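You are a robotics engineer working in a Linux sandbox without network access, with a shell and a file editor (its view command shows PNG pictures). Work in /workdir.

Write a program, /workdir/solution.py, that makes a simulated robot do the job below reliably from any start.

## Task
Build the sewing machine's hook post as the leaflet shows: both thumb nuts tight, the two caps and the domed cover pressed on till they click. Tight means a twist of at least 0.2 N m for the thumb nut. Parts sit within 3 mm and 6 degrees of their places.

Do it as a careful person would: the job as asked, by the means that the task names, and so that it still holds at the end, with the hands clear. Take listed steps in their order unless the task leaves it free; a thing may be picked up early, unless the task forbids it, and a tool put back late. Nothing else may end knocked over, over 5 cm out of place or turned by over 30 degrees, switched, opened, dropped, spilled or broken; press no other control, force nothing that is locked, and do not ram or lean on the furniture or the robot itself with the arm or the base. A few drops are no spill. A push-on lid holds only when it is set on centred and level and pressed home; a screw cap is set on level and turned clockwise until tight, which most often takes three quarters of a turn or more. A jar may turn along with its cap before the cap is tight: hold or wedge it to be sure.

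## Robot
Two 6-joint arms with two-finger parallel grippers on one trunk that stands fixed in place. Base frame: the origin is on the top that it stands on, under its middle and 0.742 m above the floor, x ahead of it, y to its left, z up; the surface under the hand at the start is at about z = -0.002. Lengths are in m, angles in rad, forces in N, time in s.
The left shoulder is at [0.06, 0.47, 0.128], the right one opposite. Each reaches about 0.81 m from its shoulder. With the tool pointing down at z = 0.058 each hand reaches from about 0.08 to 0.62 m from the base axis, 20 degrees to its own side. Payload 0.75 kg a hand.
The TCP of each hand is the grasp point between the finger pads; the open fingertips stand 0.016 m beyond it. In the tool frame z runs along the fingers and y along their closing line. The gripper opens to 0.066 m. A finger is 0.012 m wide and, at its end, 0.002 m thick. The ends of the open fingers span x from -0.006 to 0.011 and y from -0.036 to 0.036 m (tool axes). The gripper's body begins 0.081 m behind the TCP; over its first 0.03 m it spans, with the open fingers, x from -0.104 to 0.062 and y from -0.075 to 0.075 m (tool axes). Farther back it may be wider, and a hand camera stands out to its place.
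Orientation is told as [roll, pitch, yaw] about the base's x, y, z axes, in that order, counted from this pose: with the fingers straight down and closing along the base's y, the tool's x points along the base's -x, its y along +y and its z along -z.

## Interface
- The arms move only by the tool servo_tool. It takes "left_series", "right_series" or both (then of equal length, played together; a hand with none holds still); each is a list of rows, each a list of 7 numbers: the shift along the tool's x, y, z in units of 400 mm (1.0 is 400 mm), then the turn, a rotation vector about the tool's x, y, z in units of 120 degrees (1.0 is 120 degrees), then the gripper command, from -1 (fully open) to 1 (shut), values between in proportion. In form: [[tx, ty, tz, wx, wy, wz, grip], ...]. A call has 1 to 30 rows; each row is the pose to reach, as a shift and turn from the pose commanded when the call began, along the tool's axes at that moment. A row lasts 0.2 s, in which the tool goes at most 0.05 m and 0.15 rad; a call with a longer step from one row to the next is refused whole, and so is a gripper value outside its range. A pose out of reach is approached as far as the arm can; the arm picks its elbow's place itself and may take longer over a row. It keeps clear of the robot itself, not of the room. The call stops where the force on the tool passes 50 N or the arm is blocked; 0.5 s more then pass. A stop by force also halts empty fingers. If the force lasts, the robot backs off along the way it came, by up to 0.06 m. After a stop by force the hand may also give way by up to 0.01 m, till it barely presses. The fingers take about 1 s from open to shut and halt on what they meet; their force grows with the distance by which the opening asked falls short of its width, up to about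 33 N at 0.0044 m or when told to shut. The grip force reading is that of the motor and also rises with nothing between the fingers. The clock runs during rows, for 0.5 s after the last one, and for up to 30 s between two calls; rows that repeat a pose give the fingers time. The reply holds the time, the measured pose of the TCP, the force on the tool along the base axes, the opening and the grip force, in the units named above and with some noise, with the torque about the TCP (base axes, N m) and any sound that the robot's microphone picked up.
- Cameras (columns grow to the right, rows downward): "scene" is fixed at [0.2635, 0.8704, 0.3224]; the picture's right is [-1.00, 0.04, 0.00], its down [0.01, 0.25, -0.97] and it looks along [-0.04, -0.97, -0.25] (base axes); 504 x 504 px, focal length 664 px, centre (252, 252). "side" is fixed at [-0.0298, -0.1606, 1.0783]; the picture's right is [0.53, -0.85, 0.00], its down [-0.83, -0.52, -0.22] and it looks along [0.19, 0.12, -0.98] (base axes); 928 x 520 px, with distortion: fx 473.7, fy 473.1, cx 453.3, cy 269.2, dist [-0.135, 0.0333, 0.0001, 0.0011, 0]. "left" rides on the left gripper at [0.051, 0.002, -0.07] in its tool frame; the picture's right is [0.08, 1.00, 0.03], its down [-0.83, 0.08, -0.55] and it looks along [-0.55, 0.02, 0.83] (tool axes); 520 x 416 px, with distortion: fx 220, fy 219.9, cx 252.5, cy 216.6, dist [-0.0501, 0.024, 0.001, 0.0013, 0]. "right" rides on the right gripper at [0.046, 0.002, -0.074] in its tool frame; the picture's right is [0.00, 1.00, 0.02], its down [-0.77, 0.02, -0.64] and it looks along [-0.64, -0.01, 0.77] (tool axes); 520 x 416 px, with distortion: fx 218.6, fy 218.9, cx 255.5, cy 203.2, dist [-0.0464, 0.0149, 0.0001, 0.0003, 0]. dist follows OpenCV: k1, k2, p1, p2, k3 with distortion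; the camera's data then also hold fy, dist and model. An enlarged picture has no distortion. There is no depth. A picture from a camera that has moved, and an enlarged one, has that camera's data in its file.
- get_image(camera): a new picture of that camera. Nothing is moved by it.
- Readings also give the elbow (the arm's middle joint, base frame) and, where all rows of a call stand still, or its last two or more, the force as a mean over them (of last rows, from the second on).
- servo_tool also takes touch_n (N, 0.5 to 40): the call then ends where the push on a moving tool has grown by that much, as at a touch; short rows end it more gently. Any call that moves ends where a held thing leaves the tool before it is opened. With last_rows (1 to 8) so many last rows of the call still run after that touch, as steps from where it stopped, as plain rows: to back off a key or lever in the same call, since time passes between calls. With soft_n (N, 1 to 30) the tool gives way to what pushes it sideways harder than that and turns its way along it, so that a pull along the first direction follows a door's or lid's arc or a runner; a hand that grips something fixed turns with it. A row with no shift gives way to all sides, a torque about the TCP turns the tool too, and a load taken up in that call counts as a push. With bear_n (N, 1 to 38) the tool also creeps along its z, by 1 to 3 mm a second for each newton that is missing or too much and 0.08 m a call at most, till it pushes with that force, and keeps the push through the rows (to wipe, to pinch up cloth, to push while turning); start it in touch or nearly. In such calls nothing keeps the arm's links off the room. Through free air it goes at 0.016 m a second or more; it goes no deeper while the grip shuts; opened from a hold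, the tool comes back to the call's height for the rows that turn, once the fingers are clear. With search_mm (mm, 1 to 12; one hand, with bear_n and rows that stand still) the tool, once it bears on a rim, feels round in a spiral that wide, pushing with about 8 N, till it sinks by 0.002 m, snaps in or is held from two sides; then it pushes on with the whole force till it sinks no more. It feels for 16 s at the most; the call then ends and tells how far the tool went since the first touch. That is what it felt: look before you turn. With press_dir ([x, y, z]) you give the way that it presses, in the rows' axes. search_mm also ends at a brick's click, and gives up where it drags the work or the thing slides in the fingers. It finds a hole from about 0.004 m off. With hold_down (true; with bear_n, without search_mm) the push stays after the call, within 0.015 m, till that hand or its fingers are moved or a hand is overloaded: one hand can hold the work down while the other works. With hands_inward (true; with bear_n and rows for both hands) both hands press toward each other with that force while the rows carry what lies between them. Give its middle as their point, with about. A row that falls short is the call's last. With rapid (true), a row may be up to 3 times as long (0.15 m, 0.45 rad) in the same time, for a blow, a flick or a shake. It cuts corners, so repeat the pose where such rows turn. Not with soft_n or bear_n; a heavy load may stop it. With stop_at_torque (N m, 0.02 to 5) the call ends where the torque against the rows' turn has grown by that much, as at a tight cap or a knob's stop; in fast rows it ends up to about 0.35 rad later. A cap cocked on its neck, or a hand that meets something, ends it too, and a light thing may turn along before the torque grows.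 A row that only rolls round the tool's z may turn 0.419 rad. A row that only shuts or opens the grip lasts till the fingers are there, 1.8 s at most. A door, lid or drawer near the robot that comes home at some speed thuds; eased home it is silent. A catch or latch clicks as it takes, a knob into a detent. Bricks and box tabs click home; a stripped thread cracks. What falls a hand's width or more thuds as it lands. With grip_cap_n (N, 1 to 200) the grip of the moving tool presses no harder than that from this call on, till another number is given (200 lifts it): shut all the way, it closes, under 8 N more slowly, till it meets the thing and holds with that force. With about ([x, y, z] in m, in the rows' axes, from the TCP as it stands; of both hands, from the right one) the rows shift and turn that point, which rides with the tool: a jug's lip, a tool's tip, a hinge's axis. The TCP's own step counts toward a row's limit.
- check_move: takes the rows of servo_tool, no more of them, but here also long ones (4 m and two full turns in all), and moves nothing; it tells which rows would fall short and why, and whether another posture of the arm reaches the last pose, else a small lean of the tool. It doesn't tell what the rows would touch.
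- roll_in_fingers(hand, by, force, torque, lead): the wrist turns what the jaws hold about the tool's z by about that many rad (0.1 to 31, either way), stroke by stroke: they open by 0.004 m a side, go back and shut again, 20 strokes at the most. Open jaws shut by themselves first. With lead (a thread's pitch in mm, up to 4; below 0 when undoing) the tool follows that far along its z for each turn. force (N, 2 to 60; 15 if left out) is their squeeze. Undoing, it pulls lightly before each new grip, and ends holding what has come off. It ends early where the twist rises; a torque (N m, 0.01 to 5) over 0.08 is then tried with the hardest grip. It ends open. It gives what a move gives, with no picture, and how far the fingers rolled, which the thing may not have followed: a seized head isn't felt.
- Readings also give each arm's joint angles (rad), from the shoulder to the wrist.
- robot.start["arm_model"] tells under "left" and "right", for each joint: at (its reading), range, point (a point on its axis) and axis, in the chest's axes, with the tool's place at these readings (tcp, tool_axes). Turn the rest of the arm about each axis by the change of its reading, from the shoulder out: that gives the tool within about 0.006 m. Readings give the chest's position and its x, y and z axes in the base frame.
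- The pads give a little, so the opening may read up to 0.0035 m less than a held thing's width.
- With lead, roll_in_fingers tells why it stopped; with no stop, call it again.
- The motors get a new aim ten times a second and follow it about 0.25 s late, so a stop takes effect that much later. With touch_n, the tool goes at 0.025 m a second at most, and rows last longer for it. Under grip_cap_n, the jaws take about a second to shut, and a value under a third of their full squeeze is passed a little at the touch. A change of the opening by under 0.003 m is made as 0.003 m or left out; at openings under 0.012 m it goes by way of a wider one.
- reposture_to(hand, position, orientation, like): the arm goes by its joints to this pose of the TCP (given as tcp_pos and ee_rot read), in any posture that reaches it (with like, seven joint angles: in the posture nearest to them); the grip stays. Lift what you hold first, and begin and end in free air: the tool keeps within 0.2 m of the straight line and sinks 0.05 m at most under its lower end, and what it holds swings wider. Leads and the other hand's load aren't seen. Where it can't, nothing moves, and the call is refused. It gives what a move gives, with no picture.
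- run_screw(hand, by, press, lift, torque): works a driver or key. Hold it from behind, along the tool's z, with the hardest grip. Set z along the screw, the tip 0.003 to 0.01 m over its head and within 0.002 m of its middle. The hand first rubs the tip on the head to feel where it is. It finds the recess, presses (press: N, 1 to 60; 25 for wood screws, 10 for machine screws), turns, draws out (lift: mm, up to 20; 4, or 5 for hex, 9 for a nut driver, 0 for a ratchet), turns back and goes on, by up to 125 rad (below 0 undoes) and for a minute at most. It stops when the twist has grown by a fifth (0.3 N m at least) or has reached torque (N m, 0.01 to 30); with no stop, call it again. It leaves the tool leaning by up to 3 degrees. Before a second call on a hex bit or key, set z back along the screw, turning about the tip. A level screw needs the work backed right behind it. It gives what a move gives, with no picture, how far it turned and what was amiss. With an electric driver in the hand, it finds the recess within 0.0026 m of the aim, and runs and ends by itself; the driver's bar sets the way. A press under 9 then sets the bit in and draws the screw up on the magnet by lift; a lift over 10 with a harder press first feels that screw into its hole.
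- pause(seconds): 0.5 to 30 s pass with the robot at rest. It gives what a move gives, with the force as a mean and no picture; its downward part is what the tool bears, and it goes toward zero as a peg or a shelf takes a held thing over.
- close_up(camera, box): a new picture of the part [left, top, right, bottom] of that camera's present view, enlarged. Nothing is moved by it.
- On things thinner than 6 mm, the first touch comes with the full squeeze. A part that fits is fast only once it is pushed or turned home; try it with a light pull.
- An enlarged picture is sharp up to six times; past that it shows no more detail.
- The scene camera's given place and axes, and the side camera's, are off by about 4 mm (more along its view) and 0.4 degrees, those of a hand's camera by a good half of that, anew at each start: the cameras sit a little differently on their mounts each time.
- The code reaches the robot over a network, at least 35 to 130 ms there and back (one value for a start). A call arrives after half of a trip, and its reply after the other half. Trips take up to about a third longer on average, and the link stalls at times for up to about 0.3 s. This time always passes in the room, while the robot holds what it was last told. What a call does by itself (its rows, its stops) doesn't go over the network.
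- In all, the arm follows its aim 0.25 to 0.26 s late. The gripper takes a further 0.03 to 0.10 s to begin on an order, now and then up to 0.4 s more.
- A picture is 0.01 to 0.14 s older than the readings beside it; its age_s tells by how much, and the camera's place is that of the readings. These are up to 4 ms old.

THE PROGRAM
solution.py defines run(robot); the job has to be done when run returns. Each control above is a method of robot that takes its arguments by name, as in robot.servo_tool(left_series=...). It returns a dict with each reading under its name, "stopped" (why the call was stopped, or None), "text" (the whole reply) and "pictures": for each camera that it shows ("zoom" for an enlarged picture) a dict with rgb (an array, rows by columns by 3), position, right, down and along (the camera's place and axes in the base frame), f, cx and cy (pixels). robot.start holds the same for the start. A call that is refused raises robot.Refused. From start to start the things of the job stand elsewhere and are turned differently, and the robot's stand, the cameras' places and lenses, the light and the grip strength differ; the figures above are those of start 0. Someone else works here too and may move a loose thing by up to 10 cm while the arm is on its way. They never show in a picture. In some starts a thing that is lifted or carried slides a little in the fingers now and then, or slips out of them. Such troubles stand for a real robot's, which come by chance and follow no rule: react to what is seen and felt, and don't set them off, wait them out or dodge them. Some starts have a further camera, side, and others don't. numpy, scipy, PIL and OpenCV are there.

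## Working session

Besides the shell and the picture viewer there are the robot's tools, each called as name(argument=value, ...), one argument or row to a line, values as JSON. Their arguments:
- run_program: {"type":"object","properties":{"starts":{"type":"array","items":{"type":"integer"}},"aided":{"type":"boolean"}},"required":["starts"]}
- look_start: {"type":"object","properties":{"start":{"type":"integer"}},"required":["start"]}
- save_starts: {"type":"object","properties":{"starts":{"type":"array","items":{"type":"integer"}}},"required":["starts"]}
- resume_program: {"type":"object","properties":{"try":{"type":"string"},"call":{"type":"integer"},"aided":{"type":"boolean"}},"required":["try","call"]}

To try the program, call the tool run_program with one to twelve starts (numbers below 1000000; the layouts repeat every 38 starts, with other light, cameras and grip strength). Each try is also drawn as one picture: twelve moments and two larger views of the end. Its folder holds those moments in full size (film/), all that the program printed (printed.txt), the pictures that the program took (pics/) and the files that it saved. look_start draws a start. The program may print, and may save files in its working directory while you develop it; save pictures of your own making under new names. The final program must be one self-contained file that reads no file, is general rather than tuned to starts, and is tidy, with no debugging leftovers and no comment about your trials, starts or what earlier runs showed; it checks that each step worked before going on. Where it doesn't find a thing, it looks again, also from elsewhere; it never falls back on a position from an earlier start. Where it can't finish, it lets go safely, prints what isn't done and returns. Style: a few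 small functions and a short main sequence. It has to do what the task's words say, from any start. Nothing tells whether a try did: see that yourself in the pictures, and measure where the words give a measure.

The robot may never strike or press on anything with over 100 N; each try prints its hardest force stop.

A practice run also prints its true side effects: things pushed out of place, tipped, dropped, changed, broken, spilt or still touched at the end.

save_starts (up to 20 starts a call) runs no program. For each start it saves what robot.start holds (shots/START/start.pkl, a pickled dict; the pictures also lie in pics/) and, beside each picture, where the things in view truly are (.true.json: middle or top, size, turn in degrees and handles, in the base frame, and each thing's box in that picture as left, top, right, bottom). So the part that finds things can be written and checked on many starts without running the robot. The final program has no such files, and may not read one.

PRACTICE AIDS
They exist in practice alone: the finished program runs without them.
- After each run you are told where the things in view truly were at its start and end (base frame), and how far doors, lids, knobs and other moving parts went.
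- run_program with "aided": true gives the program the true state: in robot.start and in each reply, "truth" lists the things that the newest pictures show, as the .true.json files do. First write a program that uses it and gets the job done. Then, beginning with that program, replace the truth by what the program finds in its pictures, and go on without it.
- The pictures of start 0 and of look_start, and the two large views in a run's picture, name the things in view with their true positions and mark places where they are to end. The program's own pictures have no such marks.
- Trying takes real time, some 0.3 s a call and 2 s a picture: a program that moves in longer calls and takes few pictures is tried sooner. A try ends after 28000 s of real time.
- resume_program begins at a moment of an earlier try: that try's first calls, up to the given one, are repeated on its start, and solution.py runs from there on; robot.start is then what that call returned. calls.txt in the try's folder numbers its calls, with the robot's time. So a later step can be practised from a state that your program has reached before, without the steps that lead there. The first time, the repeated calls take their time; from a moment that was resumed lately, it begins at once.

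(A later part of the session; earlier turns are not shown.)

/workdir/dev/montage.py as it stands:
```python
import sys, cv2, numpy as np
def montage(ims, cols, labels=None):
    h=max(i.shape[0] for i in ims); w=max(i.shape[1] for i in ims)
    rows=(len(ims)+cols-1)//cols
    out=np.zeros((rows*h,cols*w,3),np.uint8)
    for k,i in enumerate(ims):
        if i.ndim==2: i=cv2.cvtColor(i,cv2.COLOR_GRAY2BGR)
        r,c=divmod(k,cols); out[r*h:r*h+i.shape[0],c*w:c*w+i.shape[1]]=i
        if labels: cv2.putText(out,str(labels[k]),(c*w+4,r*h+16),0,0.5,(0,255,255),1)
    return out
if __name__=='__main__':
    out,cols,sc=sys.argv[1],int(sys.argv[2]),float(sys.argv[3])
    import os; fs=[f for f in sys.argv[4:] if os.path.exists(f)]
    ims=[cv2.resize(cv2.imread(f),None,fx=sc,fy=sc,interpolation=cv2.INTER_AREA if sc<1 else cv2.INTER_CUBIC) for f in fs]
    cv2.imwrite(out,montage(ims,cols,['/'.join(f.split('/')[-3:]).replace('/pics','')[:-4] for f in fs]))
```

View /workdir/runs/038_start3802/film.png

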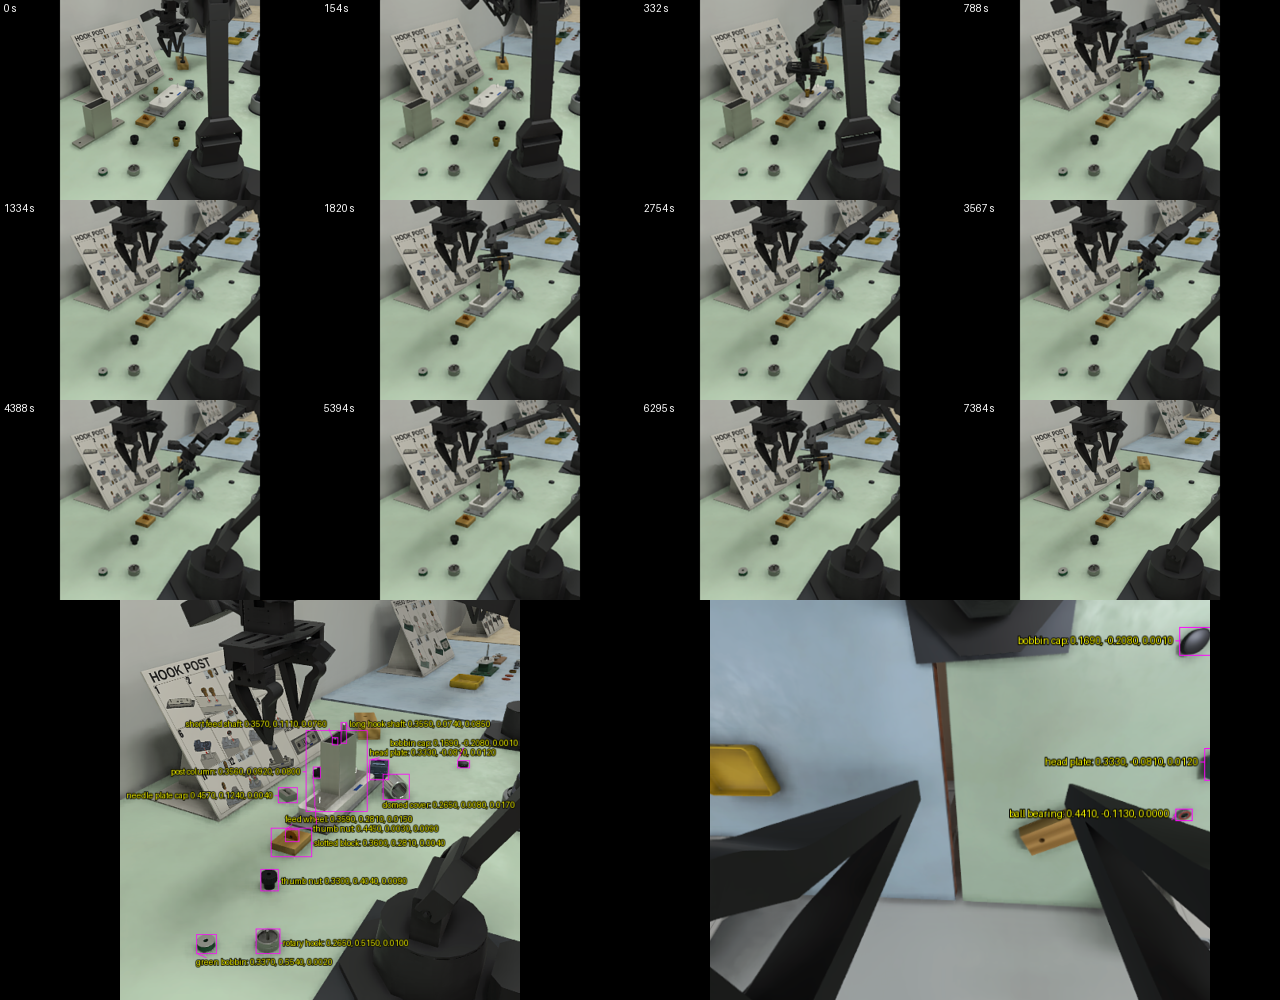

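```bash
cd /workdir && wc -l runs/038_start3802/calls.txt && head -5 runs/038_start3802/calls.txt | cut -c1-250 && grep -n "stop_at_torque" runs/038_start3802/calls.txt | head -3 | cut -c1-250; ls runs/038_start3802/pics | grep png | head -150 | tr '\n' ' '
```

```text
3728 runs/038_start3802/calls.txt
1 0.1 s close_up
2 0.2 s close_up
3 2.6 s servo_tool
4 2.6 s close_up
5 5.0 s servo_tool
000_left.png 000_right.png 000_scene.png 000_side.png 001_zoom.png 002_zoom.png 004_zoom.png 007_zoom.png 008_zoom.png 009_zoom.png 013_zoom.png 015_zoom.png 018_zoom.png 022_zoom.png 024_zoom.png 027_zoom.png 029_zoom.png 036_zoom.png 038_zoom.png 041_zoom.png 043_zoom.png 046_zoom.png 050_zoom.png 052_zoom.png 055_zoom.png 056_zoom.png 057_zoom.png 058_zoom.png 059_zoom.png 060_zoom.png 061_zoom.png 062_zoom.png 063_zoom.png 064_zoom.png 070_zoom.png 071_zoom.png 072_zoom.png 073_zoom.png 074_zoom.png 075_zoom.png 076_zoom.png 077_zoom.png 078_zoom.png 079_zoom.png 086_zoom.png 087_zoom.png 088_zoom.png 089_zoom.png 090_zoom.png 091_zoom.png 092_zoom.png 093_zoom.png 094_zoom.png 095_zoom.png 099_zoom.png 1002_zoom.png 100_zoom.png 101_zoom.png 102_zoom.png 103_zoom.png 1040_zoom.png 104_zoom.png 105_zoom.png 106_zoom.png 1075_zoom.png 107_zoom.png 108_zoom.png 1107_zoom.png 111_zoom.png 112_zoom.png 1138_zoom.png 113_zoom.png 114_zoom.png 115_zoom.png 1169_zoom.png 116_zoom.png 117_zoom.png 118_zoom.png 119_zoom.png 1204_zoom.png 120_zoom.png 1233_zoom.png 1264_zoom.png 126_zoom.png 127_zoom.png 128_zoom.png 1292_zoom.png 129_zoom.png 130_zoom.png 131_zoom.png 1322_zoom.png 132_zoom.png 133_zoom.png 134_zoom.png 1353_zoom.png 135_zoom.png 1382_zoom.png 140_zoom.png 1414_zoom.png 141_zoom.png 142_zoom.png 143_zoom.png 1445_zoom.png 144_zoom.png 145_zoom.png 146_zoom.png 1473_zoom.png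 147_zoom.png 148_zoom.png 149_zoom.png 1504_zoom.png 1534_zoom.png 155_zoom.png 1566_zoom.png 158_zoom.png 1603_zoom.png 1635_zoom.png 165_zoom.png 1667_zoom.png 167_zoom.png 1697_zoom.png 171_zoom.png 1725_zoom.png 1760_zoom.png 1791_zoom.png 181_zoom.png 1824_zoom.png 1855_zoom.png 1884_zoom.png 188_zoom.png 1917_zoom.png 1948_zoom.png 1979_zoom.png 2010_zoom.png 2038_zoom.png 2066_zoom.png 207_zoom.png 2097_zoom.png 2127_zoom.png 212_zoom.png 215_zoom.png 2160_zoom.png 217_zoom.png 2191_zoom.png 2223_zoom.png 2251_zoom.png 226_zoom.png 2281_zoom.png 228_zoom.png 2311_zoom.png 
```

```bash
cd /workdir && awk '$2>560 && $2<960' runs/038_start3802/calls.txt | grep -v servo_tool | tr '\n' ';' | cut -c1-2500; echo; grep -v "servo_tool$\|close_up$" runs/038_start3802/calls.txt | head -20
```

```text
338 562.8 s close_up;344 575.8 s close_up;358 602.9 s close_up;362 608.4 s close_up;366 618.2 s close_up;368 620.7 s close_up;374 630.2 s close_up;377 637.9 s close_up;381 642.9 s close_up;391 658.3 s close_up;394 662.1 s close_up;409 687.6 s close_up;413 693.0 s close_up;419 707.2 s close_up;453 775.0 s close_up;483 837.0 s close_up;512 894.9 s close_up;540 951.1 s close_up;
```

```bash
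cd /workdir && P=runs/038_start3802/pics; python3 dev/montage.py /tmp/m.png 4 0.6 $P/358_zoom.png $P/362_zoom.png $P/366_zoom.png $P/368_zoom.png $P/374_zoom.png $P/377_zoom.png $P/381_zoom.png $P/391_zoom.png $P/394_zoom.png $P/409_zoom.png $P/413_zoom.png $P/419_zoom.png $P/453_zoom.png $P/483_zoom.png $P/512_zoom.png $P/540_zoom.png; sed -n 325,425p runs/038_start3802/calls.txt | awk '{printf "%s:%s:%s ", $1,$2,substr($4,1,1)}'
```

```text
325:540.7:s 326:540.8:c 327:543.2:s 328:545.0:s 329:545.0:c 330:546.5:s 331:548.4:s 332:549.8:s 333:551.3:s 334:554.5:s 335:554.5:c 336:559.0:s 337:562.8:s 338:562.8:c 339:565.3:s 340:566.6:s 341:573.2:s 342:574.4:s 343:575.7:s 344:575.8:c 345:577.2:s 346:579.4:s 347:581.6:s 348:583.8:s 349:585.9:s 350:588.1:s 351:590.3:s 352:592.4:s 353:594.6:s 354:596.8:s 355:598.9:s 356:601.1:s 357:602.9:s 358:602.9:c 359:604.4:s 360:607.4:s 361:608.4:s 362:608.4:c 363:613.1:s 364:616.3:s 365:618.1:s 366:618.2:c 367:620.6:s 368:620.7:c 369:622.5:s 370:624.5:s 371:625.9:s 372:627.0:s 373:630.2:s 374:630.2:c 375:634.7:s 376:637.8:s 377:637.9:c 378:640.1:s 379:641.5:s 380:642.8:s 381:642.9:c 382:644.5:s 383:645.8:s 384:647.2:s 385:648.6:s 386:650.0:s 387:652.1:s 388:654.3:s 389:656.5:s 390:658.2:s 391:658.3:c 392:660.3:s 393:662.1:s 394:662.1:c 395:663.7:s 396:665.1:s 397:666.5:s 398:667.8:s 399:669.2:s 400:670.6:s 401:672.8:s 402:674.9:s 403:677.1:s 404:679.2:s 405:681.4:s 406:683.6:s 407:685.8:s 408:687.5:s 409:687.6:c 410:688.8:s 411:691.7:s 412:692.9:s 413:693.0:c 414:697.6:s 415:700.6:s 416:701.8:s 417:705.2:s 418:707.2:s 419:707.2:c 420:709.3:s 421:710.6:s 422:712.0:s 423:713.4:s 424:714.5:s 425:717.9:s 
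```

View /tmp/m.png

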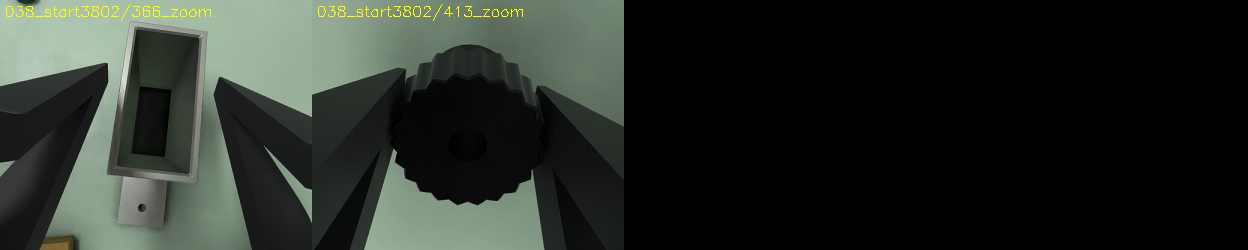

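```bash
cd /workdir && P=runs/038_start3802/pics; L=$(ls $P | grep png | sort -n | awk -F_ '$1>=413' | head -16 | sed "s#^#$P/#"); echo $L | sed "s#$P/##g"; python3 dev/montage.py /tmp/m.png 4 0.6 $L
```

```text
413_zoom.png 417_zoom.png 421_zoom.png 431_zoom.png 434_zoom.png 450_zoom.png 454_zoom.png 460_zoom.png 496_zoom.png 528_zoom.png 558_zoom.png 587_zoom.png 618_zoom.png 649_zoom.png 679_zoom.png 712_zoom.png
```

View /tmp/m.png

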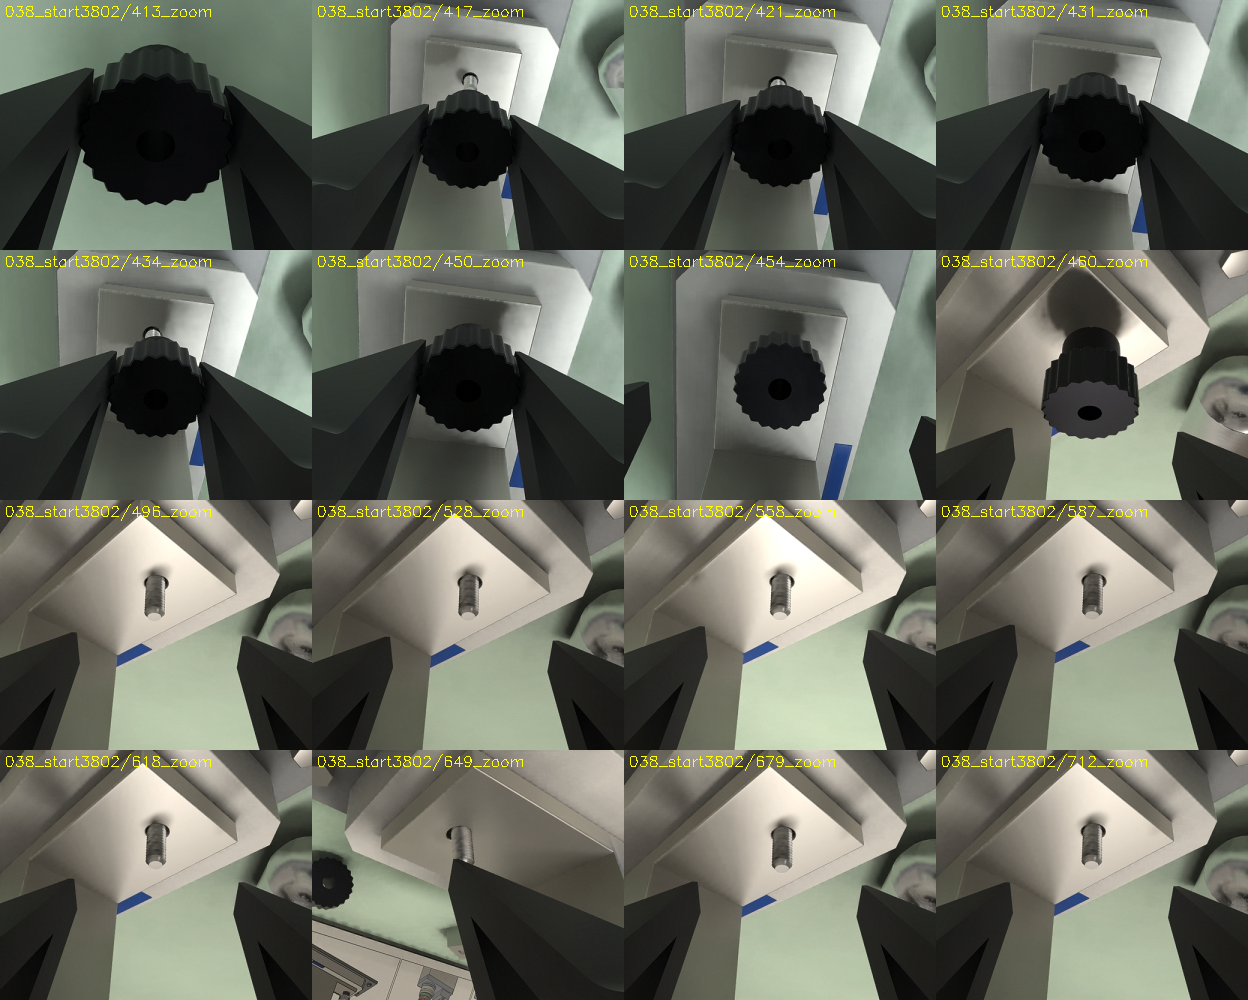

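```bash
cd /workdir && cp solution.py /tmp/final_038.py && cp -r dev/src dev/src_038 && sed -n 419,455p runs/038_start3802/calls.txt | awk '{printf "%s:%s:%s ", $1,$2,substr($4,1,1)}'; cat > solution.py <<'E'
def run(robot):
    print(robot.start["text"][:900])
    for cam in ("right", "side"):
        r = robot.get_image(camera=cam)
        print([t for t in r.get("truth", []) if "nut" in str(t)])
E
cat dev/src/e_arm.py
```

```text
419:707.2:c 420:709.3:s 421:710.6:s 422:712.0:s 423:713.4:s 424:714.5:s 425:717.9:s 426:719.0:s 427:720.1:s 428:723.7:s 429:725.9:s 430:727.2:s 431:728.6:s 432:732.5:s 433:733.4:s 434:734.8:s 435:738.4:s 436:739.7:s 437:741.1:s 438:744.5:s 439:745.4:s 440:746.8:s 441:747.8:s 442:752.8:s 443:754.2:s 444:757.9:s 445:758.9:s 446:760.3:s 447:763.8:s 448:765.2:s 449:769.1:s 450:770.0:s 451:771.4:s 452:775.0:s 453:775.0:c 454:776.5:s 455:777.9:s # ---------------------------------------------------------------- one arm

WIDE = 66 * MM
STIFFNESS = np.array([43, 265, 227, 78, 37, 10.4])
ROW_UNITS = np.repeat([0.4, 120 * DEG], 3)
FINGER_BALLS = np.array([(x, y, z, r) for xs, y, z, r in [
    ((-3.5, 1.5, 6.5), 1.7, 14.3, 1.7), ((-3, 7), 3, 9, 3), ((-2, 7), 6, 0, 5), ((-5, 8), 10, -12, 7),
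    ((-9, 9), 13, -27, 9), ((-17, 0, 17), 16, -46, 11), ((-9, 9), 17, -65, 11)] for x in xs]) * MM
HAND_BALLS = np.array([(x, y, -83, 11) for x in (-9, 9) for y in range(-66, 67, 22)]
                      + [(x, y, -96, 6) for x in (-26, 26) for y in (-50, -25, 0, 25, 50)]
                      + [(51, 0, -82, 14), (-93, 0, -113, 25), (-66, 0, -120, 22), (-10, 0, -120, 28),
                         (0, 0, -160, 34), (0, 0, -200, 34)]) * MM


def turns(axis, angles):
    return Rotation.from_rotvec(np.reshape(angles, (-1, 1)) * axis).as_matrix().reshape(*np.shape(angles), 3, 3)


class Arm:
    """An arm and its camera. Poses are true ones; the errors of the readings are kept apart."""

    def __init__(self, robot, side):
        self.robot, self.side, self.clicked = robot, side, False
        model, used = robot.start["arm_model"][side], [0, 1, 3, 4, 5, 6]
        points = np.array([model["point"][k] for k in (1, 3, 5)] + [model["tcp"]]) + robot.start["chest position"]
        self.shoulder, self.links = points[0], norm(np.diff(points, axis=0), axis=1)
        self.note(robot.start)
        zero = (self.solve(self.read) - np.array(model["at"])[used]) * [0, 1, 1, 0, 1, 0]
        self.limits = np.array(model["range"])[used].T + zero + [[0.12], [-0.12]]
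        self.limits[0, [2, 4]] = 0.42, 0.25
        self.lens = robot.start["pictures"][side]
        self.given_mount = self.seen_mount = self.mount = inv(self.read) @ camera_pose(self.lens)
        self.errors, self.fix = np.zeros((5, 6)), np.eye(4)
        self.aim, self.jaws = self.read, WIDE
        self.load, self.grasp, self.held_width = None, None, None

    def chain(self, joints):
        """Hand poses, elbows and wrists for joint angles."""
        q = np.moveaxis(joints, -1, 0)
        upper = turns(Z, q[0]) @ turns(Y, q[1])
        fore = upper @ turns(Y, q[2])
        hand = np.broadcast_to(np.eye(4), (*q.shape[1:], 4, 4)).copy()
        hand[..., :3, :3] = fore @ turns(X, q[3]) @ turns(Y, q[4]) @ turns(X, q[5]) @ turns(Y, np.pi / 2)
        elbow = self.shoulder + upper[..., 0] * self.links[0]
        wrist = elbow + fore[..., 0] * self.links[1]
        hand[..., :3, 3] = wrist + hand[..., :3, 2] * self.links[2]
        return hand, elbow, wrist

    def solve(self, hand):
        """Joint angles for hand poses, elbow up."""
        a, b, c = self.links
        x, y, z = np.moveaxis(hand[..., :3, 3] - hand[..., :3, 2] * c - self.shoulder, -1, 0)
        bend = np.arccos(np.clip((x * x + y * y + z * z - a * a - b * b) / (2 * a * b), -1, 1))
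        pitch = -np.arctan2(z, np.hypot(x, y)) - np.arctan2(b * np.sin(bend), a + b * np.cos(bend))
        m = turns(Y, -pitch - bend) @ turns(Z, -np.arctan2(y, x)) @ hand[..., :3, :3] @ turns(Y, -np.pi / 2)
        return np.stack([np.arctan2(y, x), pitch, bend, np.arctan2(m[..., 1, 0], -m[..., 2, 0]),
                         np.arccos(np.clip(m[..., 0, 0], -1, 1)), np.arctan2(m[..., 0, 1], m[..., 0, 2])], -1)

    def ease(self, joints):
        """How far (rad) the joints are from their limits, and the wrist from standing right over the shoulder."""
        outreach = np.cos(joints[..., 1:3].cumsum(-1)) @ self.links[:2]
        return np.minimum(np.minimum(joints - self.limits[0], self.limits[1] - joints).min(-1), 5 * (outreach - 0.07))

    def error(self, q):
        return sum(e * term for e, term in zip(self.errors, (1, np.sin(q), np.cos(q), np.sin(2 * q), np.cos(2 * q))))

    def true(self, read):
        q = self.solve(read)
        return self.fix @ self.chain(q + self.error(q))[0]

    def as_read(self, hand):
        """The joint readings that go with a hand pose."""
        q = self.solve(inv(self.fix) @ hand)
        return q - self.error(q - self.error(q))

    @property
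    def lag(self):
        """How far the joints trail their aim."""
        return self.solve(self.aim) - self.solve(self.read)

    def give(self, point):
        """How the aim for a point of the hand must shift and turn, per metre down, for it to press straight down."""
        q, at = self.solve(self.hand), pose(point)
        slopes = np.array([gap(hand @ at, self.hand @ at) for hand in self.chain(q + 1e-4 * np.eye(6))[0]])
        step = slopes[:, 2] / STIFFNESS @ slopes
        return -step / step[2]

    def trimmed(self, goal, point):
        """The goal, tipped a little about a point, so that small moves come from the wrist, which sticks least."""
        tip, wrist = carry(goal, point), -self.links[2] * Z
        lever, outward = carry(goal, wrist) - tip, unit((carry(goal, wrist) - self.shoulder) * [1, 1, 0])
        turn = np.cross(lever, outward) * (carry(self.hand, wrist) - tip - lever).dot(outward) / (lever @ lever)
        return pose(tip, unit(turn) * min(norm(turn), 0.7 * DEG)) @ pose(-tip) @ goal

    @property
    def hand(self):
        return self.true(self.read)

    @property
    def opening(self):
        return self.reply[self.side + "_width"]

    @property
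    def force(self):
        return np.array(self.reply.get(self.side + "_mean force", self.reply[self.side + "_force"]))

    def balls(self, joints, opening, load=None):
        """Centres and radii of balls that fill the fingers, the hand, the load and the forearm."""
        finger = FINGER_BALLS + [0, opening / 2, 0, 0]
        fingers = np.c_[finger, finger * [1, -1, 1, 1]].reshape(-1, 4)
        local = np.concatenate([fingers, HAND_BALLS] + ([load.balls()] if load else []))
        hand, elbow, wrist = self.chain(joints)
        forearm = np.moveaxis(np.linspace(elbow, wrist, 6, endpoint=False), 0, -2)
        return np.concatenate([carry(hand, local[:, :3]), forearm], -2), np.r_[local[:, 3], [40 * MM] * 6]

    def bulk(self, whole=True, hand=None):
        """The arm as an obstacle, with or without its hand."""
        hand, elbow, wrist = self.chain(self.solve(self.hand if hand is None else hand))
        cube = np.array(list(itertools.product((-1, 1), repeat=3))) * 35 * MM
        outline = carry(hand, np.array([(x, y * s, z) for s in (-1, 1) for x, y, z in [
            (0, 38, 16), (28, 60, -45), (-28, 60, -45), (65, 10, -80), (20, 75, -85), (-20, 75, -85),
            (-115, 22, -95), (-115, 22, -135), (35, 35, -220), (-35, 35, -220)]]) * MM)
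        return bulk_of(np.r_[self.shoulder + cube, elbow + cube], np.r_[elbow + cube, wrist + cube], *[outline] * whole)

    def call(self, control, **arguments):
        """Use one of the robot's controls, and listen for a click meanwhile."""
        try:
            reply = control(**arguments)
        except self.robot.Refused as refusal:
            raise Trouble(f"the robot refused: {refusal}") from refusal
        self.clicked |= any(sound in reply["text"] for sound in ("click", "snap"))
        DBG.log('heard', reply['text'].split('heard')[1][:30]) if 'heard' in reply['text'] else 0  #D
        return reply

    def note(self, reply):
        self.reply = reply
        turn = Rotation.from_euler("xyz", reply[self.side + "_ee_rot"]).as_matrix() @ DOWN
        self.read = pose(reply[self.side + "_tcp_pos"], turn)

    def send(self, poses, hold=0, lag=None, **options):
        """Lead the hand through the poses, the aim keeping its lead or taking a new one; False if stopped short."""
        lags = np.linspace(self.lag, self.lag if lag is None else lag, len(poses) + 1)[1:]
        aims = [self.aim, *self.chain(self.as_read(np.array(poses)) + lags)[0]]
        aims = [p for a, b in zip(aims, aims[1:]) for p in between(a, b, 45 * MM)]
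        while aims:
            steps = (gap(inv(self.aim) @ p, np.eye(4)) / ROW_UNITS for p in aims[:30 - hold])
            rows = [[*map(float, step), float(np.clip(1 - 2 * self.jaws / WIDE, -1, 1))]
                    for step in itertools.takewhile(lambda s: norm(s[:3]) < 1 and norm(s[3:]) < 1, steps)]
            aim, aims = aims[len(rows) - 1], aims[len(rows):]
            rows += rows[-1:] * (0 if aims else hold)
            self.note(self.call(self.robot.servo_tool, **{self.side + "_series": rows}, **options))
            stopped = self.reply["stopped"] or "out of reach" in self.reply["text"]
            self.aim = self.read if stopped else aim
            DBG.call(self, len(rows), options)  #D
            if self.load and self.opening < self.held_width - 3 * MM:
                raise Lost(self.unload(), "has slipped out of the fingers")
            if stopped:
                return False
        return True

    def unload(self):
        thing, self.load = self.load, None
        thing.pose = self.hand @ self.grasp
        return thing

    def slide(self, goal, pace=20 * MM, **options):
        """Go straight to a pose, by about so much a row, starting and ending softly."""
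        start = self.hand
        shares = np.sin(np.linspace(0, np.pi / 2, len(between(start, goal, pace)) * 3 // 2 + 4)[1:]) ** 2
        return self.send([nudge(start, gap(goal, start) * share) for share in shares], **options)

    def settle(self, goal, slack, point=np.zeros(3), below=2.5 * MM):
        """Come down on a pose, making up for the joints' friction until a point of the hand is within slack."""
        at = pose(point)
        for attempt in range(12):
            miss = gap(self.trimmed(goal, point) @ at, self.hand @ at)
            DBG.log('  settle', miss * 1e3, self.force, self.lag * 1e3) if slack < MM else 0  #D
            if norm(miss[:2]) < slack * (1 + attempt / 10) and -slack < miss[2] < below and norm(miss[3:]) < 15 * slack:
                return
            if norm(miss[:3]) > 8 * MM:
                miss = gap(goal @ at, self.hand @ at)
            miss[:2] *= 0.8 if attempt else 1
            miss[2] = miss[2] * (miss[2] > below) if miss[2] > 0 else min(0.8 * miss[2], miss[2] + 2 * MM)
            self.slide(nudge(self.hand @ at, miss) @ inv(at), 6 * MM)
            if self.reply["stopped"] or self.force[2] > 18 and miss[2] < 0:
                break
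        if norm(gap(goal @ at, self.hand @ at)[:3]) > 2 * slack + 2.5 * below:
            raise Trouble("the hand does not get to its place")

    def set_jaws(self, opening, **options):
        self.jaws = opening
        self.send([self.hand], **options)

    def close_up(self, low, high):
        box = [int(round(v)) for v in (*low, *high)]
        picture = self.call(self.robot.close_up, camera=self.side, box=box)["pictures"]["zoom"]
        self.read = camera_pose(picture) @ inv(self.given_mount)
        return picture

    def view(self, picture):
        return View(picture, self.hand @ self.mount, [both_fingers(FINGER, self.opening).moved(self.hand)])

    def look(self, points=None, margin=12.0):
        """An enlarged picture of the points, or of all that the camera sees."""
        size = np.array(self.lens["rgb"].shape[1::-1])
        low, high = np.zeros(2), size
        if points is not None:
            local = carry(inv(self.hand @ self.mount), points)
            flat = local[:, :2] / np.maximum(local[:, 2:], MM)
            square = np.minimum((flat ** 2).sum(1, keepdims=True), 2.5)
            bent = flat * (1 + self.lens["dist"][0] * square + self.lens["dist"][1] * square ** 2)
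            pixels = bent * self.lens["f"] + [self.lens["cx"], self.lens["cy"]]
            low, high = np.clip(pixels.min(0) - margin, 0, size), np.clip(pixels.max(0) + margin, 0, size)
        half = size * np.clip(((high - low) / size).max(), 1 / 6, 1) / 2
        middle = np.clip((low + high) / 2, half, size - half)
        return self.view(self.close_up(middle - half, middle + half))

    def look_around(self):
        """All that the camera sees, pieced together from nine enlarged pictures at one exposure."""
        size, whole = np.array(self.lens["rgb"].shape[1::-1]), {key: 3 * self.lens[key] for key in ("f", "cx", "cy")}
        canvas = np.zeros((*3 * size[::-1], 3), np.uint8)
        for corner, share in [((0, 0), 1), *((c, 0.36) for c in itertools.product((0, 0.32, 0.64), repeat=2))]:
            tile = self.close_up(size * corner, size * corner + share * size)
            k = whole["f"] / tile["f"]
            warp = np.c_[k * np.eye(2), [whole[key] - 0.5 - k * (tile[key] - 0.5) for key in ("cx", "cy")]]
            piece = cv2.warpAffine(tile["rgb"], warp, 3 * size)
            covered = cv2.warpAffine(np.ones(tile["rgb"].shape[:2]), warp, 3 * size) > 0.99
            piece, old = piece[covered], canvas[covered]
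            canvas[covered] = 0.8 * piece if share == 1 else np.minimum(piece * old.mean(0) / piece.mean(0) + 0.5, 255)
        return self.view(dict(whole, rgb=canvas))
```

resume_program(
  try="038_start3802",
  call=424,
  aided=true,
)

```text
start 3802: the program ran to its end; ended at 715 s after 2 calls; force stops 0; side effects: post nut0 is still touched; picture: runs/039_start3802/film.png
truly, at the start (base frame, m): flanged bush middle [0.438, 0.053, 0.01], turned 22.0 degrees; short feed shaft middle [0.456, -0.299, 0.069], turned -13.0 degrees; flanged bush middle [0.211, 0.356, 0.01], turned -82.0 degrees; long hook shaft middle [0.493, -0.368, 0.078], turned 168.0 degrees; post column middle [0.463, 0.406, 0.053], turned -101.0 degrees; head plate middle [0.333, -0.081, 0.012], turned -72.0 degrees; ball bearing middle [0.441, -0.113, 0.0], turned -117.0 degrees; rotary hook middle [0.265, 0.515, 0.01], turned -96.0 degrees; green bobbin middle [0.337, 0.554, 0.002], turned -157.0 degrees; feed wheel middle [0.359, 0.281, 0.015], turned 88.0 degrees; thumb nut middle [0.231, 0.26, 0.009], turned 66.0 degrees; thumb nut middle [0.33, 0.404, 0.009], turned -1.0 degrees; bobbin cap middle [0.169, -0.208, 0.001], turned -92.0 degrees; needle plate cap middle [0.457, 0.124, 0.004], turned 60.0 degrees; domed cover middle [0.265, 0.008, 0.017], turned -137.0 degrees; slotted block middle [0.36, 0.281, 0.004], turned -92.0 degrees
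truly, at the end (base frame, m): flanged bush middle [0.355, 0.074, 0.02], turned -43.0 degrees; short feed shaft middle [0.357, 0.111, 0.076], turned 97.0 degrees; flanged bush middle [0.357, 0.111, 0.02], turned 15.0 degrees; long hook shaft middle [0.355, 0.074, 0.085], turned -77.0 degrees; post column middle [0.356, 0.092, 0.08], turned 88.0 degrees; head plate middle [0.333, -0.081, 0.012], turned -72.0 degrees; ball bearing middle [0.441, -0.113, 0.0], turned -117.0 degrees; rotary hook middle [0.265, 0.515, 0.01], turned -96.0 degrees; green bobbin middle [0.337, 0.554, 0.002], turned -157.0 degrees; feed wheel middle [0.359, 0.281, 0.015], turned 88.0 degrees; thumb nut middle [0.352, 0.012, 0.049], turned -108.0 degrees; thumb nut middle [0.33, 0.404, 0.009], turned -1.0 degrees; bobbin cap middle [0.169, -0.208, 0.001], turned -92.0 degrees; needle plate cap middle [0.457, 0.124, 0.004], turned 60.0 degrees; domed cover middle [0.265, 0.008, 0.017], turned -137.0 degrees; leaflet middle [0.606, 0.052, 0.132], turned -94.0 degrees
time_s: 714.5
left_tcp_pos: [0.259, 0.4726, 0.2973]
left_ee_rot: [0.01, -0.061, 0.014]
left_force: [0.7, -0.9, 4.1]
left_mean force: [0.41, -0.23, 3.6]
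left_ft_torque: [-0.05, 0.13, -0.03]
left_width: 0.0658
left_grip_force: 0.0
left_joint angles: [-0.002, -0.536, 0.0, 1.836, -0.012, 1.782, 0.009]
left_elbow: [-0.0419, 0.47, 0.4162]
right_tcp_pos: [0.3561, 0.0082, 0.0708]
right_ee_rot: [0.017, -0.569, 2.293]
right_force: [0.1, 1.5, 0.5]
right_mean force: [2.61, 2.99, -1.55]
right_ft_torque: [0.03, -0.2, -0.1]
right_width: 0.0252
right_grip_force: 33.3
right_joint angles: [0.824, 0.77, 0.0, 1.012, 0.583, 1.356, -1.6]
right_elbow: [0.2309, -0.2851, 0.3018]
right joints allow a turn about the tool's z of: [4.538, -1.396]
chest position: [0.0002, -0.0001, 0.1282]
chest axes: [[1.0, 0.0, 0.0], [0.0, 1.0, 0.0], [0.0, 0.0, 1.0]]
[{'name': 'thumb nut', 'centre': [0.352, 0.012, 0.049], 'size': [0.026, 0.026, 0.024], 'yaw': -108.0, 'tilt': 0, 'foot_top_z': [0.037, 0.062]}, {'name': 'thumb nut', 'centre': [0.33, 0.404, 0.009], 'size': [0.026, 0.026, 0.024], 'yaw': -1.0, 'tilt': 0, 'foot_top_z': [-0.003, 0.021]}]
[{'name': 'thumb nut', 'centre': [0.352, 0.012, 0.049], 'size': [0.026, 0.026, 0.024], 'yaw': -108.0, 'tilt': 0, 'foot_top_z': [0.037, 0.062]}, {'name': 'thumb nut', 'centre': [0.33, 0.404, 0.009], 'size': [0.026, 0.026, 0.024], 'yaw': -1.0, 'tilt': 0, 'foot_top_z': [-0.003, 0.021]}]
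```

resume_program(
  try="038_start3802",
  call=431,
  aided=true,
)

```text
start 3802: the program ran to its end; ended at 729 s after 2 calls; force stops 0; side effects: none; picture: runs/040_start3802/film.png
truly, at the start (base frame, m): flanged bush middle [0.438, 0.053, 0.01], turned 22.0 degrees; short feed shaft middle [0.456, -0.299, 0.069], turned -13.0 degrees; flanged bush middle [0.211, 0.356, 0.01], turned -82.0 degrees; long hook shaft middle [0.493, -0.368, 0.078], turned 168.0 degrees; post column middle [0.463, 0.406, 0.053], turned -101.0 degrees; head plate middle [0.333, -0.081, 0.012], turned -72.0 degrees; ball bearing middle [0.441, -0.113, 0.0], turned -117.0 degrees; rotary hook middle [0.265, 0.515, 0.01], turned -96.0 degrees; green bobbin middle [0.337, 0.554, 0.002], turned -157.0 degrees; feed wheel middle [0.359, 0.281, 0.015], turned 88.0 degrees; thumb nut middle [0.231, 0.26, 0.009], turned 66.0 degrees; thumb nut middle [0.33, 0.404, 0.009], turned -1.0 degrees; bobbin cap middle [0.169, -0.208, 0.001], turned -92.0 degrees; needle plate cap middle [0.457, 0.124, 0.004], turned 60.0 degrees; domed cover middle [0.265, 0.008, 0.017], turned -137.0 degrees; slotted block middle [0.36, 0.281, 0.004], turned -92.0 degrees
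truly, at the end (base frame, m): short feed shaft middle [0.357, 0.111, 0.076], turned 97.0 degrees; long hook shaft middle [0.355, 0.074, 0.085], turned -77.0 degrees; post column middle [0.356, 0.092, 0.08], turned 88.0 degrees; head plate middle [0.333, -0.081, 0.012], turned -72.0 degrees; ball bearing middle [0.441, -0.113, 0.0], turned -117.0 degrees; rotary hook middle [0.265, 0.515, 0.01], turned -96.0 degrees; green bobbin middle [0.337, 0.554, 0.002], turned -157.0 degrees; feed wheel middle [0.359, 0.281, 0.015], turned 88.0 degrees; thumb nut middle [0.445, 0.003, 0.009], turned 106.0 degrees; thumb nut middle [0.33, 0.404, 0.009], turned -1.0 degrees; bobbin cap middle [0.169, -0.208, 0.001], turned -92.0 degrees; needle plate cap middle [0.457, 0.124, 0.004], turned 60.0 degrees; domed cover middle [0.265, 0.008, 0.017], turned -137.0 degrees; leaflet middle [0.606, 0.052, 0.132], turned -94.0 degrees; slotted block middle [0.36, 0.281, 0.004], turned -92.0 degrees; shaft block middle [0.467, -0.338, 0.012], turned 118.0 degrees
time_s: 728.6
left_tcp_pos: [0.259, 0.4726, 0.2973]
left_ee_rot: [0.01, -0.061, 0.014]
left_force: [0.7, -0.9, 4.1]
left_mean force: [0.4, -0.23, 3.56]
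left_ft_torque: [-0.05, 0.13, -0.03]
left_width: 0.0658
left_grip_force: 0.0
left_joint angles: [-0.002, -0.536, 0.0, 1.836, -0.012, 1.782, 0.009]
left_elbow: [-0.0419, 0.47, 0.4162]
right_tcp_pos: [0.3569, 0.0076, 0.072]
right_ee_rot: [0.024, -0.567, 2.297]
right_force: [-8.0, -7.5, 0.4]
right_mean force: [-6.22, -6.42, 0.21]
right_ft_torque: [0.11, -0.13, -0.11]
right_width: 0.0
right_grip_force: 25.3
right_joint angles: [0.822, 0.777, 0.0, 0.995, 0.579, 1.375, -1.599]
right_elbow: [0.2319, -0.2851, 0.2998]
right joints allow a turn about the tool's z of: [4.538, -1.396]
chest position: [0.0002, -0.0001, 0.1282]
chest axes: [[1.0, 0.0, 0.0], [0.0, 1.0, 0.0], [0.0, 0.0, 1.0]]
[{'name': 'thumb nut', 'centre': [0.445, 0.003, 0.009], 'size': [0.026, 0.026, 0.024], 'yaw': 106.0, 'tilt': 71, 'foot_top_z': [-0.011, 0.03]}, {'name': 'thumb nut', 'centre': [0.33, 0.404, 0.009], 'size': [0.026, 0.026, 0.024], 'yaw': -1.0, 'tilt': 0, 'foot_top_z': [-0.003, 0.021]}]
[{'name': 'thumb nut', 'centre': [0.445, 0.003, 0.009], 'size': [0.026, 0.026, 0.024], 'yaw': 106.0, 'tilt': 71, 'foot_top_z': [-0.011, 0.03]}, {'name': 'thumb nut', 'centre': [0.33, 0.404, 0.009], 'size': [0.026, 0.026, 0.024], 'yaw': -1.0, 'tilt': 0, 'foot_top_z': [-0.003, 0.021]}]
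```

resume_program(
  try="038_start3802",
  call=426,
  aided=true,
)

```text
start 3802: the program ran to its end; ended at 719 s after 2 calls; force stops 0; side effects: post nut0 is still touched; picture: runs/041_start3802/film.png
truly, at the start (base frame, m): flanged bush middle [0.438, 0.053, 0.01], turned 22.0 degrees; short feed shaft middle [0.456, -0.299, 0.069], turned -13.0 degrees; flanged bush middle [0.211, 0.356, 0.01], turned -82.0 degrees; long hook shaft middle [0.493, -0.368, 0.078], turned 168.0 degrees; post column middle [0.463, 0.406, 0.053], turned -101.0 degrees; head plate middle [0.333, -0.081, 0.012], turned -72.0 degrees; ball bearing middle [0.441, -0.113, 0.0], turned -117.0 degrees; rotary hook middle [0.265, 0.515, 0.01], turned -96.0 degrees; green bobbin middle [0.337, 0.554, 0.002], turned -157.0 degrees; feed wheel middle [0.359, 0.281, 0.015], turned 88.0 degrees; thumb nut middle [0.231, 0.26, 0.009], turned 66.0 degrees; thumb nut middle [0.33, 0.404, 0.009], turned -1.0 degrees; bobbin cap middle [0.169, -0.208, 0.001], turned -92.0 degrees; needle plate cap middle [0.457, 0.124, 0.004], turned 60.0 degrees; domed cover middle [0.265, 0.008, 0.017], turned -137.0 degrees; slotted block middle [0.36, 0.281, 0.004], turned -92.0 degrees
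truly, at the end (base frame, m): short feed shaft middle [0.357, 0.111, 0.076], turned 97.0 degrees; long hook shaft middle [0.355, 0.074, 0.085], turned -77.0 degrees; post column middle [0.356, 0.092, 0.08], turned 88.0 degrees; head plate middle [0.333, -0.081, 0.012], turned -72.0 degrees; ball bearing middle [0.441, -0.113, 0.0], turned -117.0 degrees; rotary hook middle [0.265, 0.515, 0.01], turned -96.0 degrees; green bobbin middle [0.337, 0.554, 0.002], turned -157.0 degrees; feed wheel middle [0.359, 0.281, 0.015], turned 88.0 degrees; thumb nut middle [0.355, 0.012, 0.067], turned 147.0 degrees; thumb nut middle [0.33, 0.404, 0.009], turned -1.0 degrees; bobbin cap middle [0.169, -0.208, 0.001], turned -92.0 degrees; needle plate cap middle [0.457, 0.124, 0.004], turned 60.0 degrees; domed cover middle [0.265, 0.008, 0.017], turned -137.0 degrees; leaflet middle [0.606, 0.052, 0.132], turned -94.0 degrees; slotted block middle [0.36, 0.281, 0.004], turned -92.0 degrees; shaft block middle [0.467, -0.338, 0.012], turned 118.0 degrees
time_s: 719.0
left_tcp_pos: [0.259, 0.4726, 0.2973]
left_ee_rot: [0.01, -0.061, 0.014]
left_force: [0.7, -0.9, 4.1]
left_ft_torque: [-0.05, 0.13, -0.01]
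left_width: 0.0658
left_grip_force: 0.0
left_joint angles: [-0.002, -0.536, 0.0, 1.836, -0.012, 1.782, 0.009]
left_elbow: [-0.042, 0.4699, 0.416]
right_tcp_pos: [0.3576, 0.0019, 0.0787]
right_ee_rot: [0.05, -0.51, 0.429]
right_force: [4.6, 9.8, -3.4]
right_ft_torque: [-0.17, 0.02, -0.02]
right_width: 0.0252
right_grip_force: 33.0
right_joint angles: [1.103, 0.494, 0.0, 1.459, -0.384, 0.787, 0.878]
right_elbow: [0.148, -0.296, 0.364]
right joints allow a turn about the tool's z of: [2.094, -3.84]
chest position: [0.0002, -0.0001, 0.1282]
chest axes: [[1.0, 0.0, 0.0], [0.0, 1.0, 0.0], [0.0, 0.0, 1.0]]
[{'name': 'thumb nut', 'centre': [0.354, 0.012, 0.066], 'size': [0.026, 0.026, 0.024], 'yaw': 147.0, 'tilt': 2, 'foot_top_z': [0.054, 0.079]}, {'name': 'thumb nut', 'centre': [0.33, 0.404, 0.009], 'size': [0.026, 0.026, 0.024], 'yaw': -1.0, 'tilt': 0, 'foot_top_z': [-0.003, 0.021]}]
[{'name': 'thumb nut', 'centre': [0.354, 0.012, 0.067], 'size': [0.026, 0.026, 0.024], 'yaw': 147.0, 'tilt': 2, 'foot_top_z': [0.054, 0.08]}, {'name': 'thumb nut', 'centre': [0.33, 0.404, 0.009], 'size': [0.026, 0.026, 0.024], 'yaw': -1.0, 'tilt': 0, 'foot_top_z': [-0.003, 0.021]}]
```

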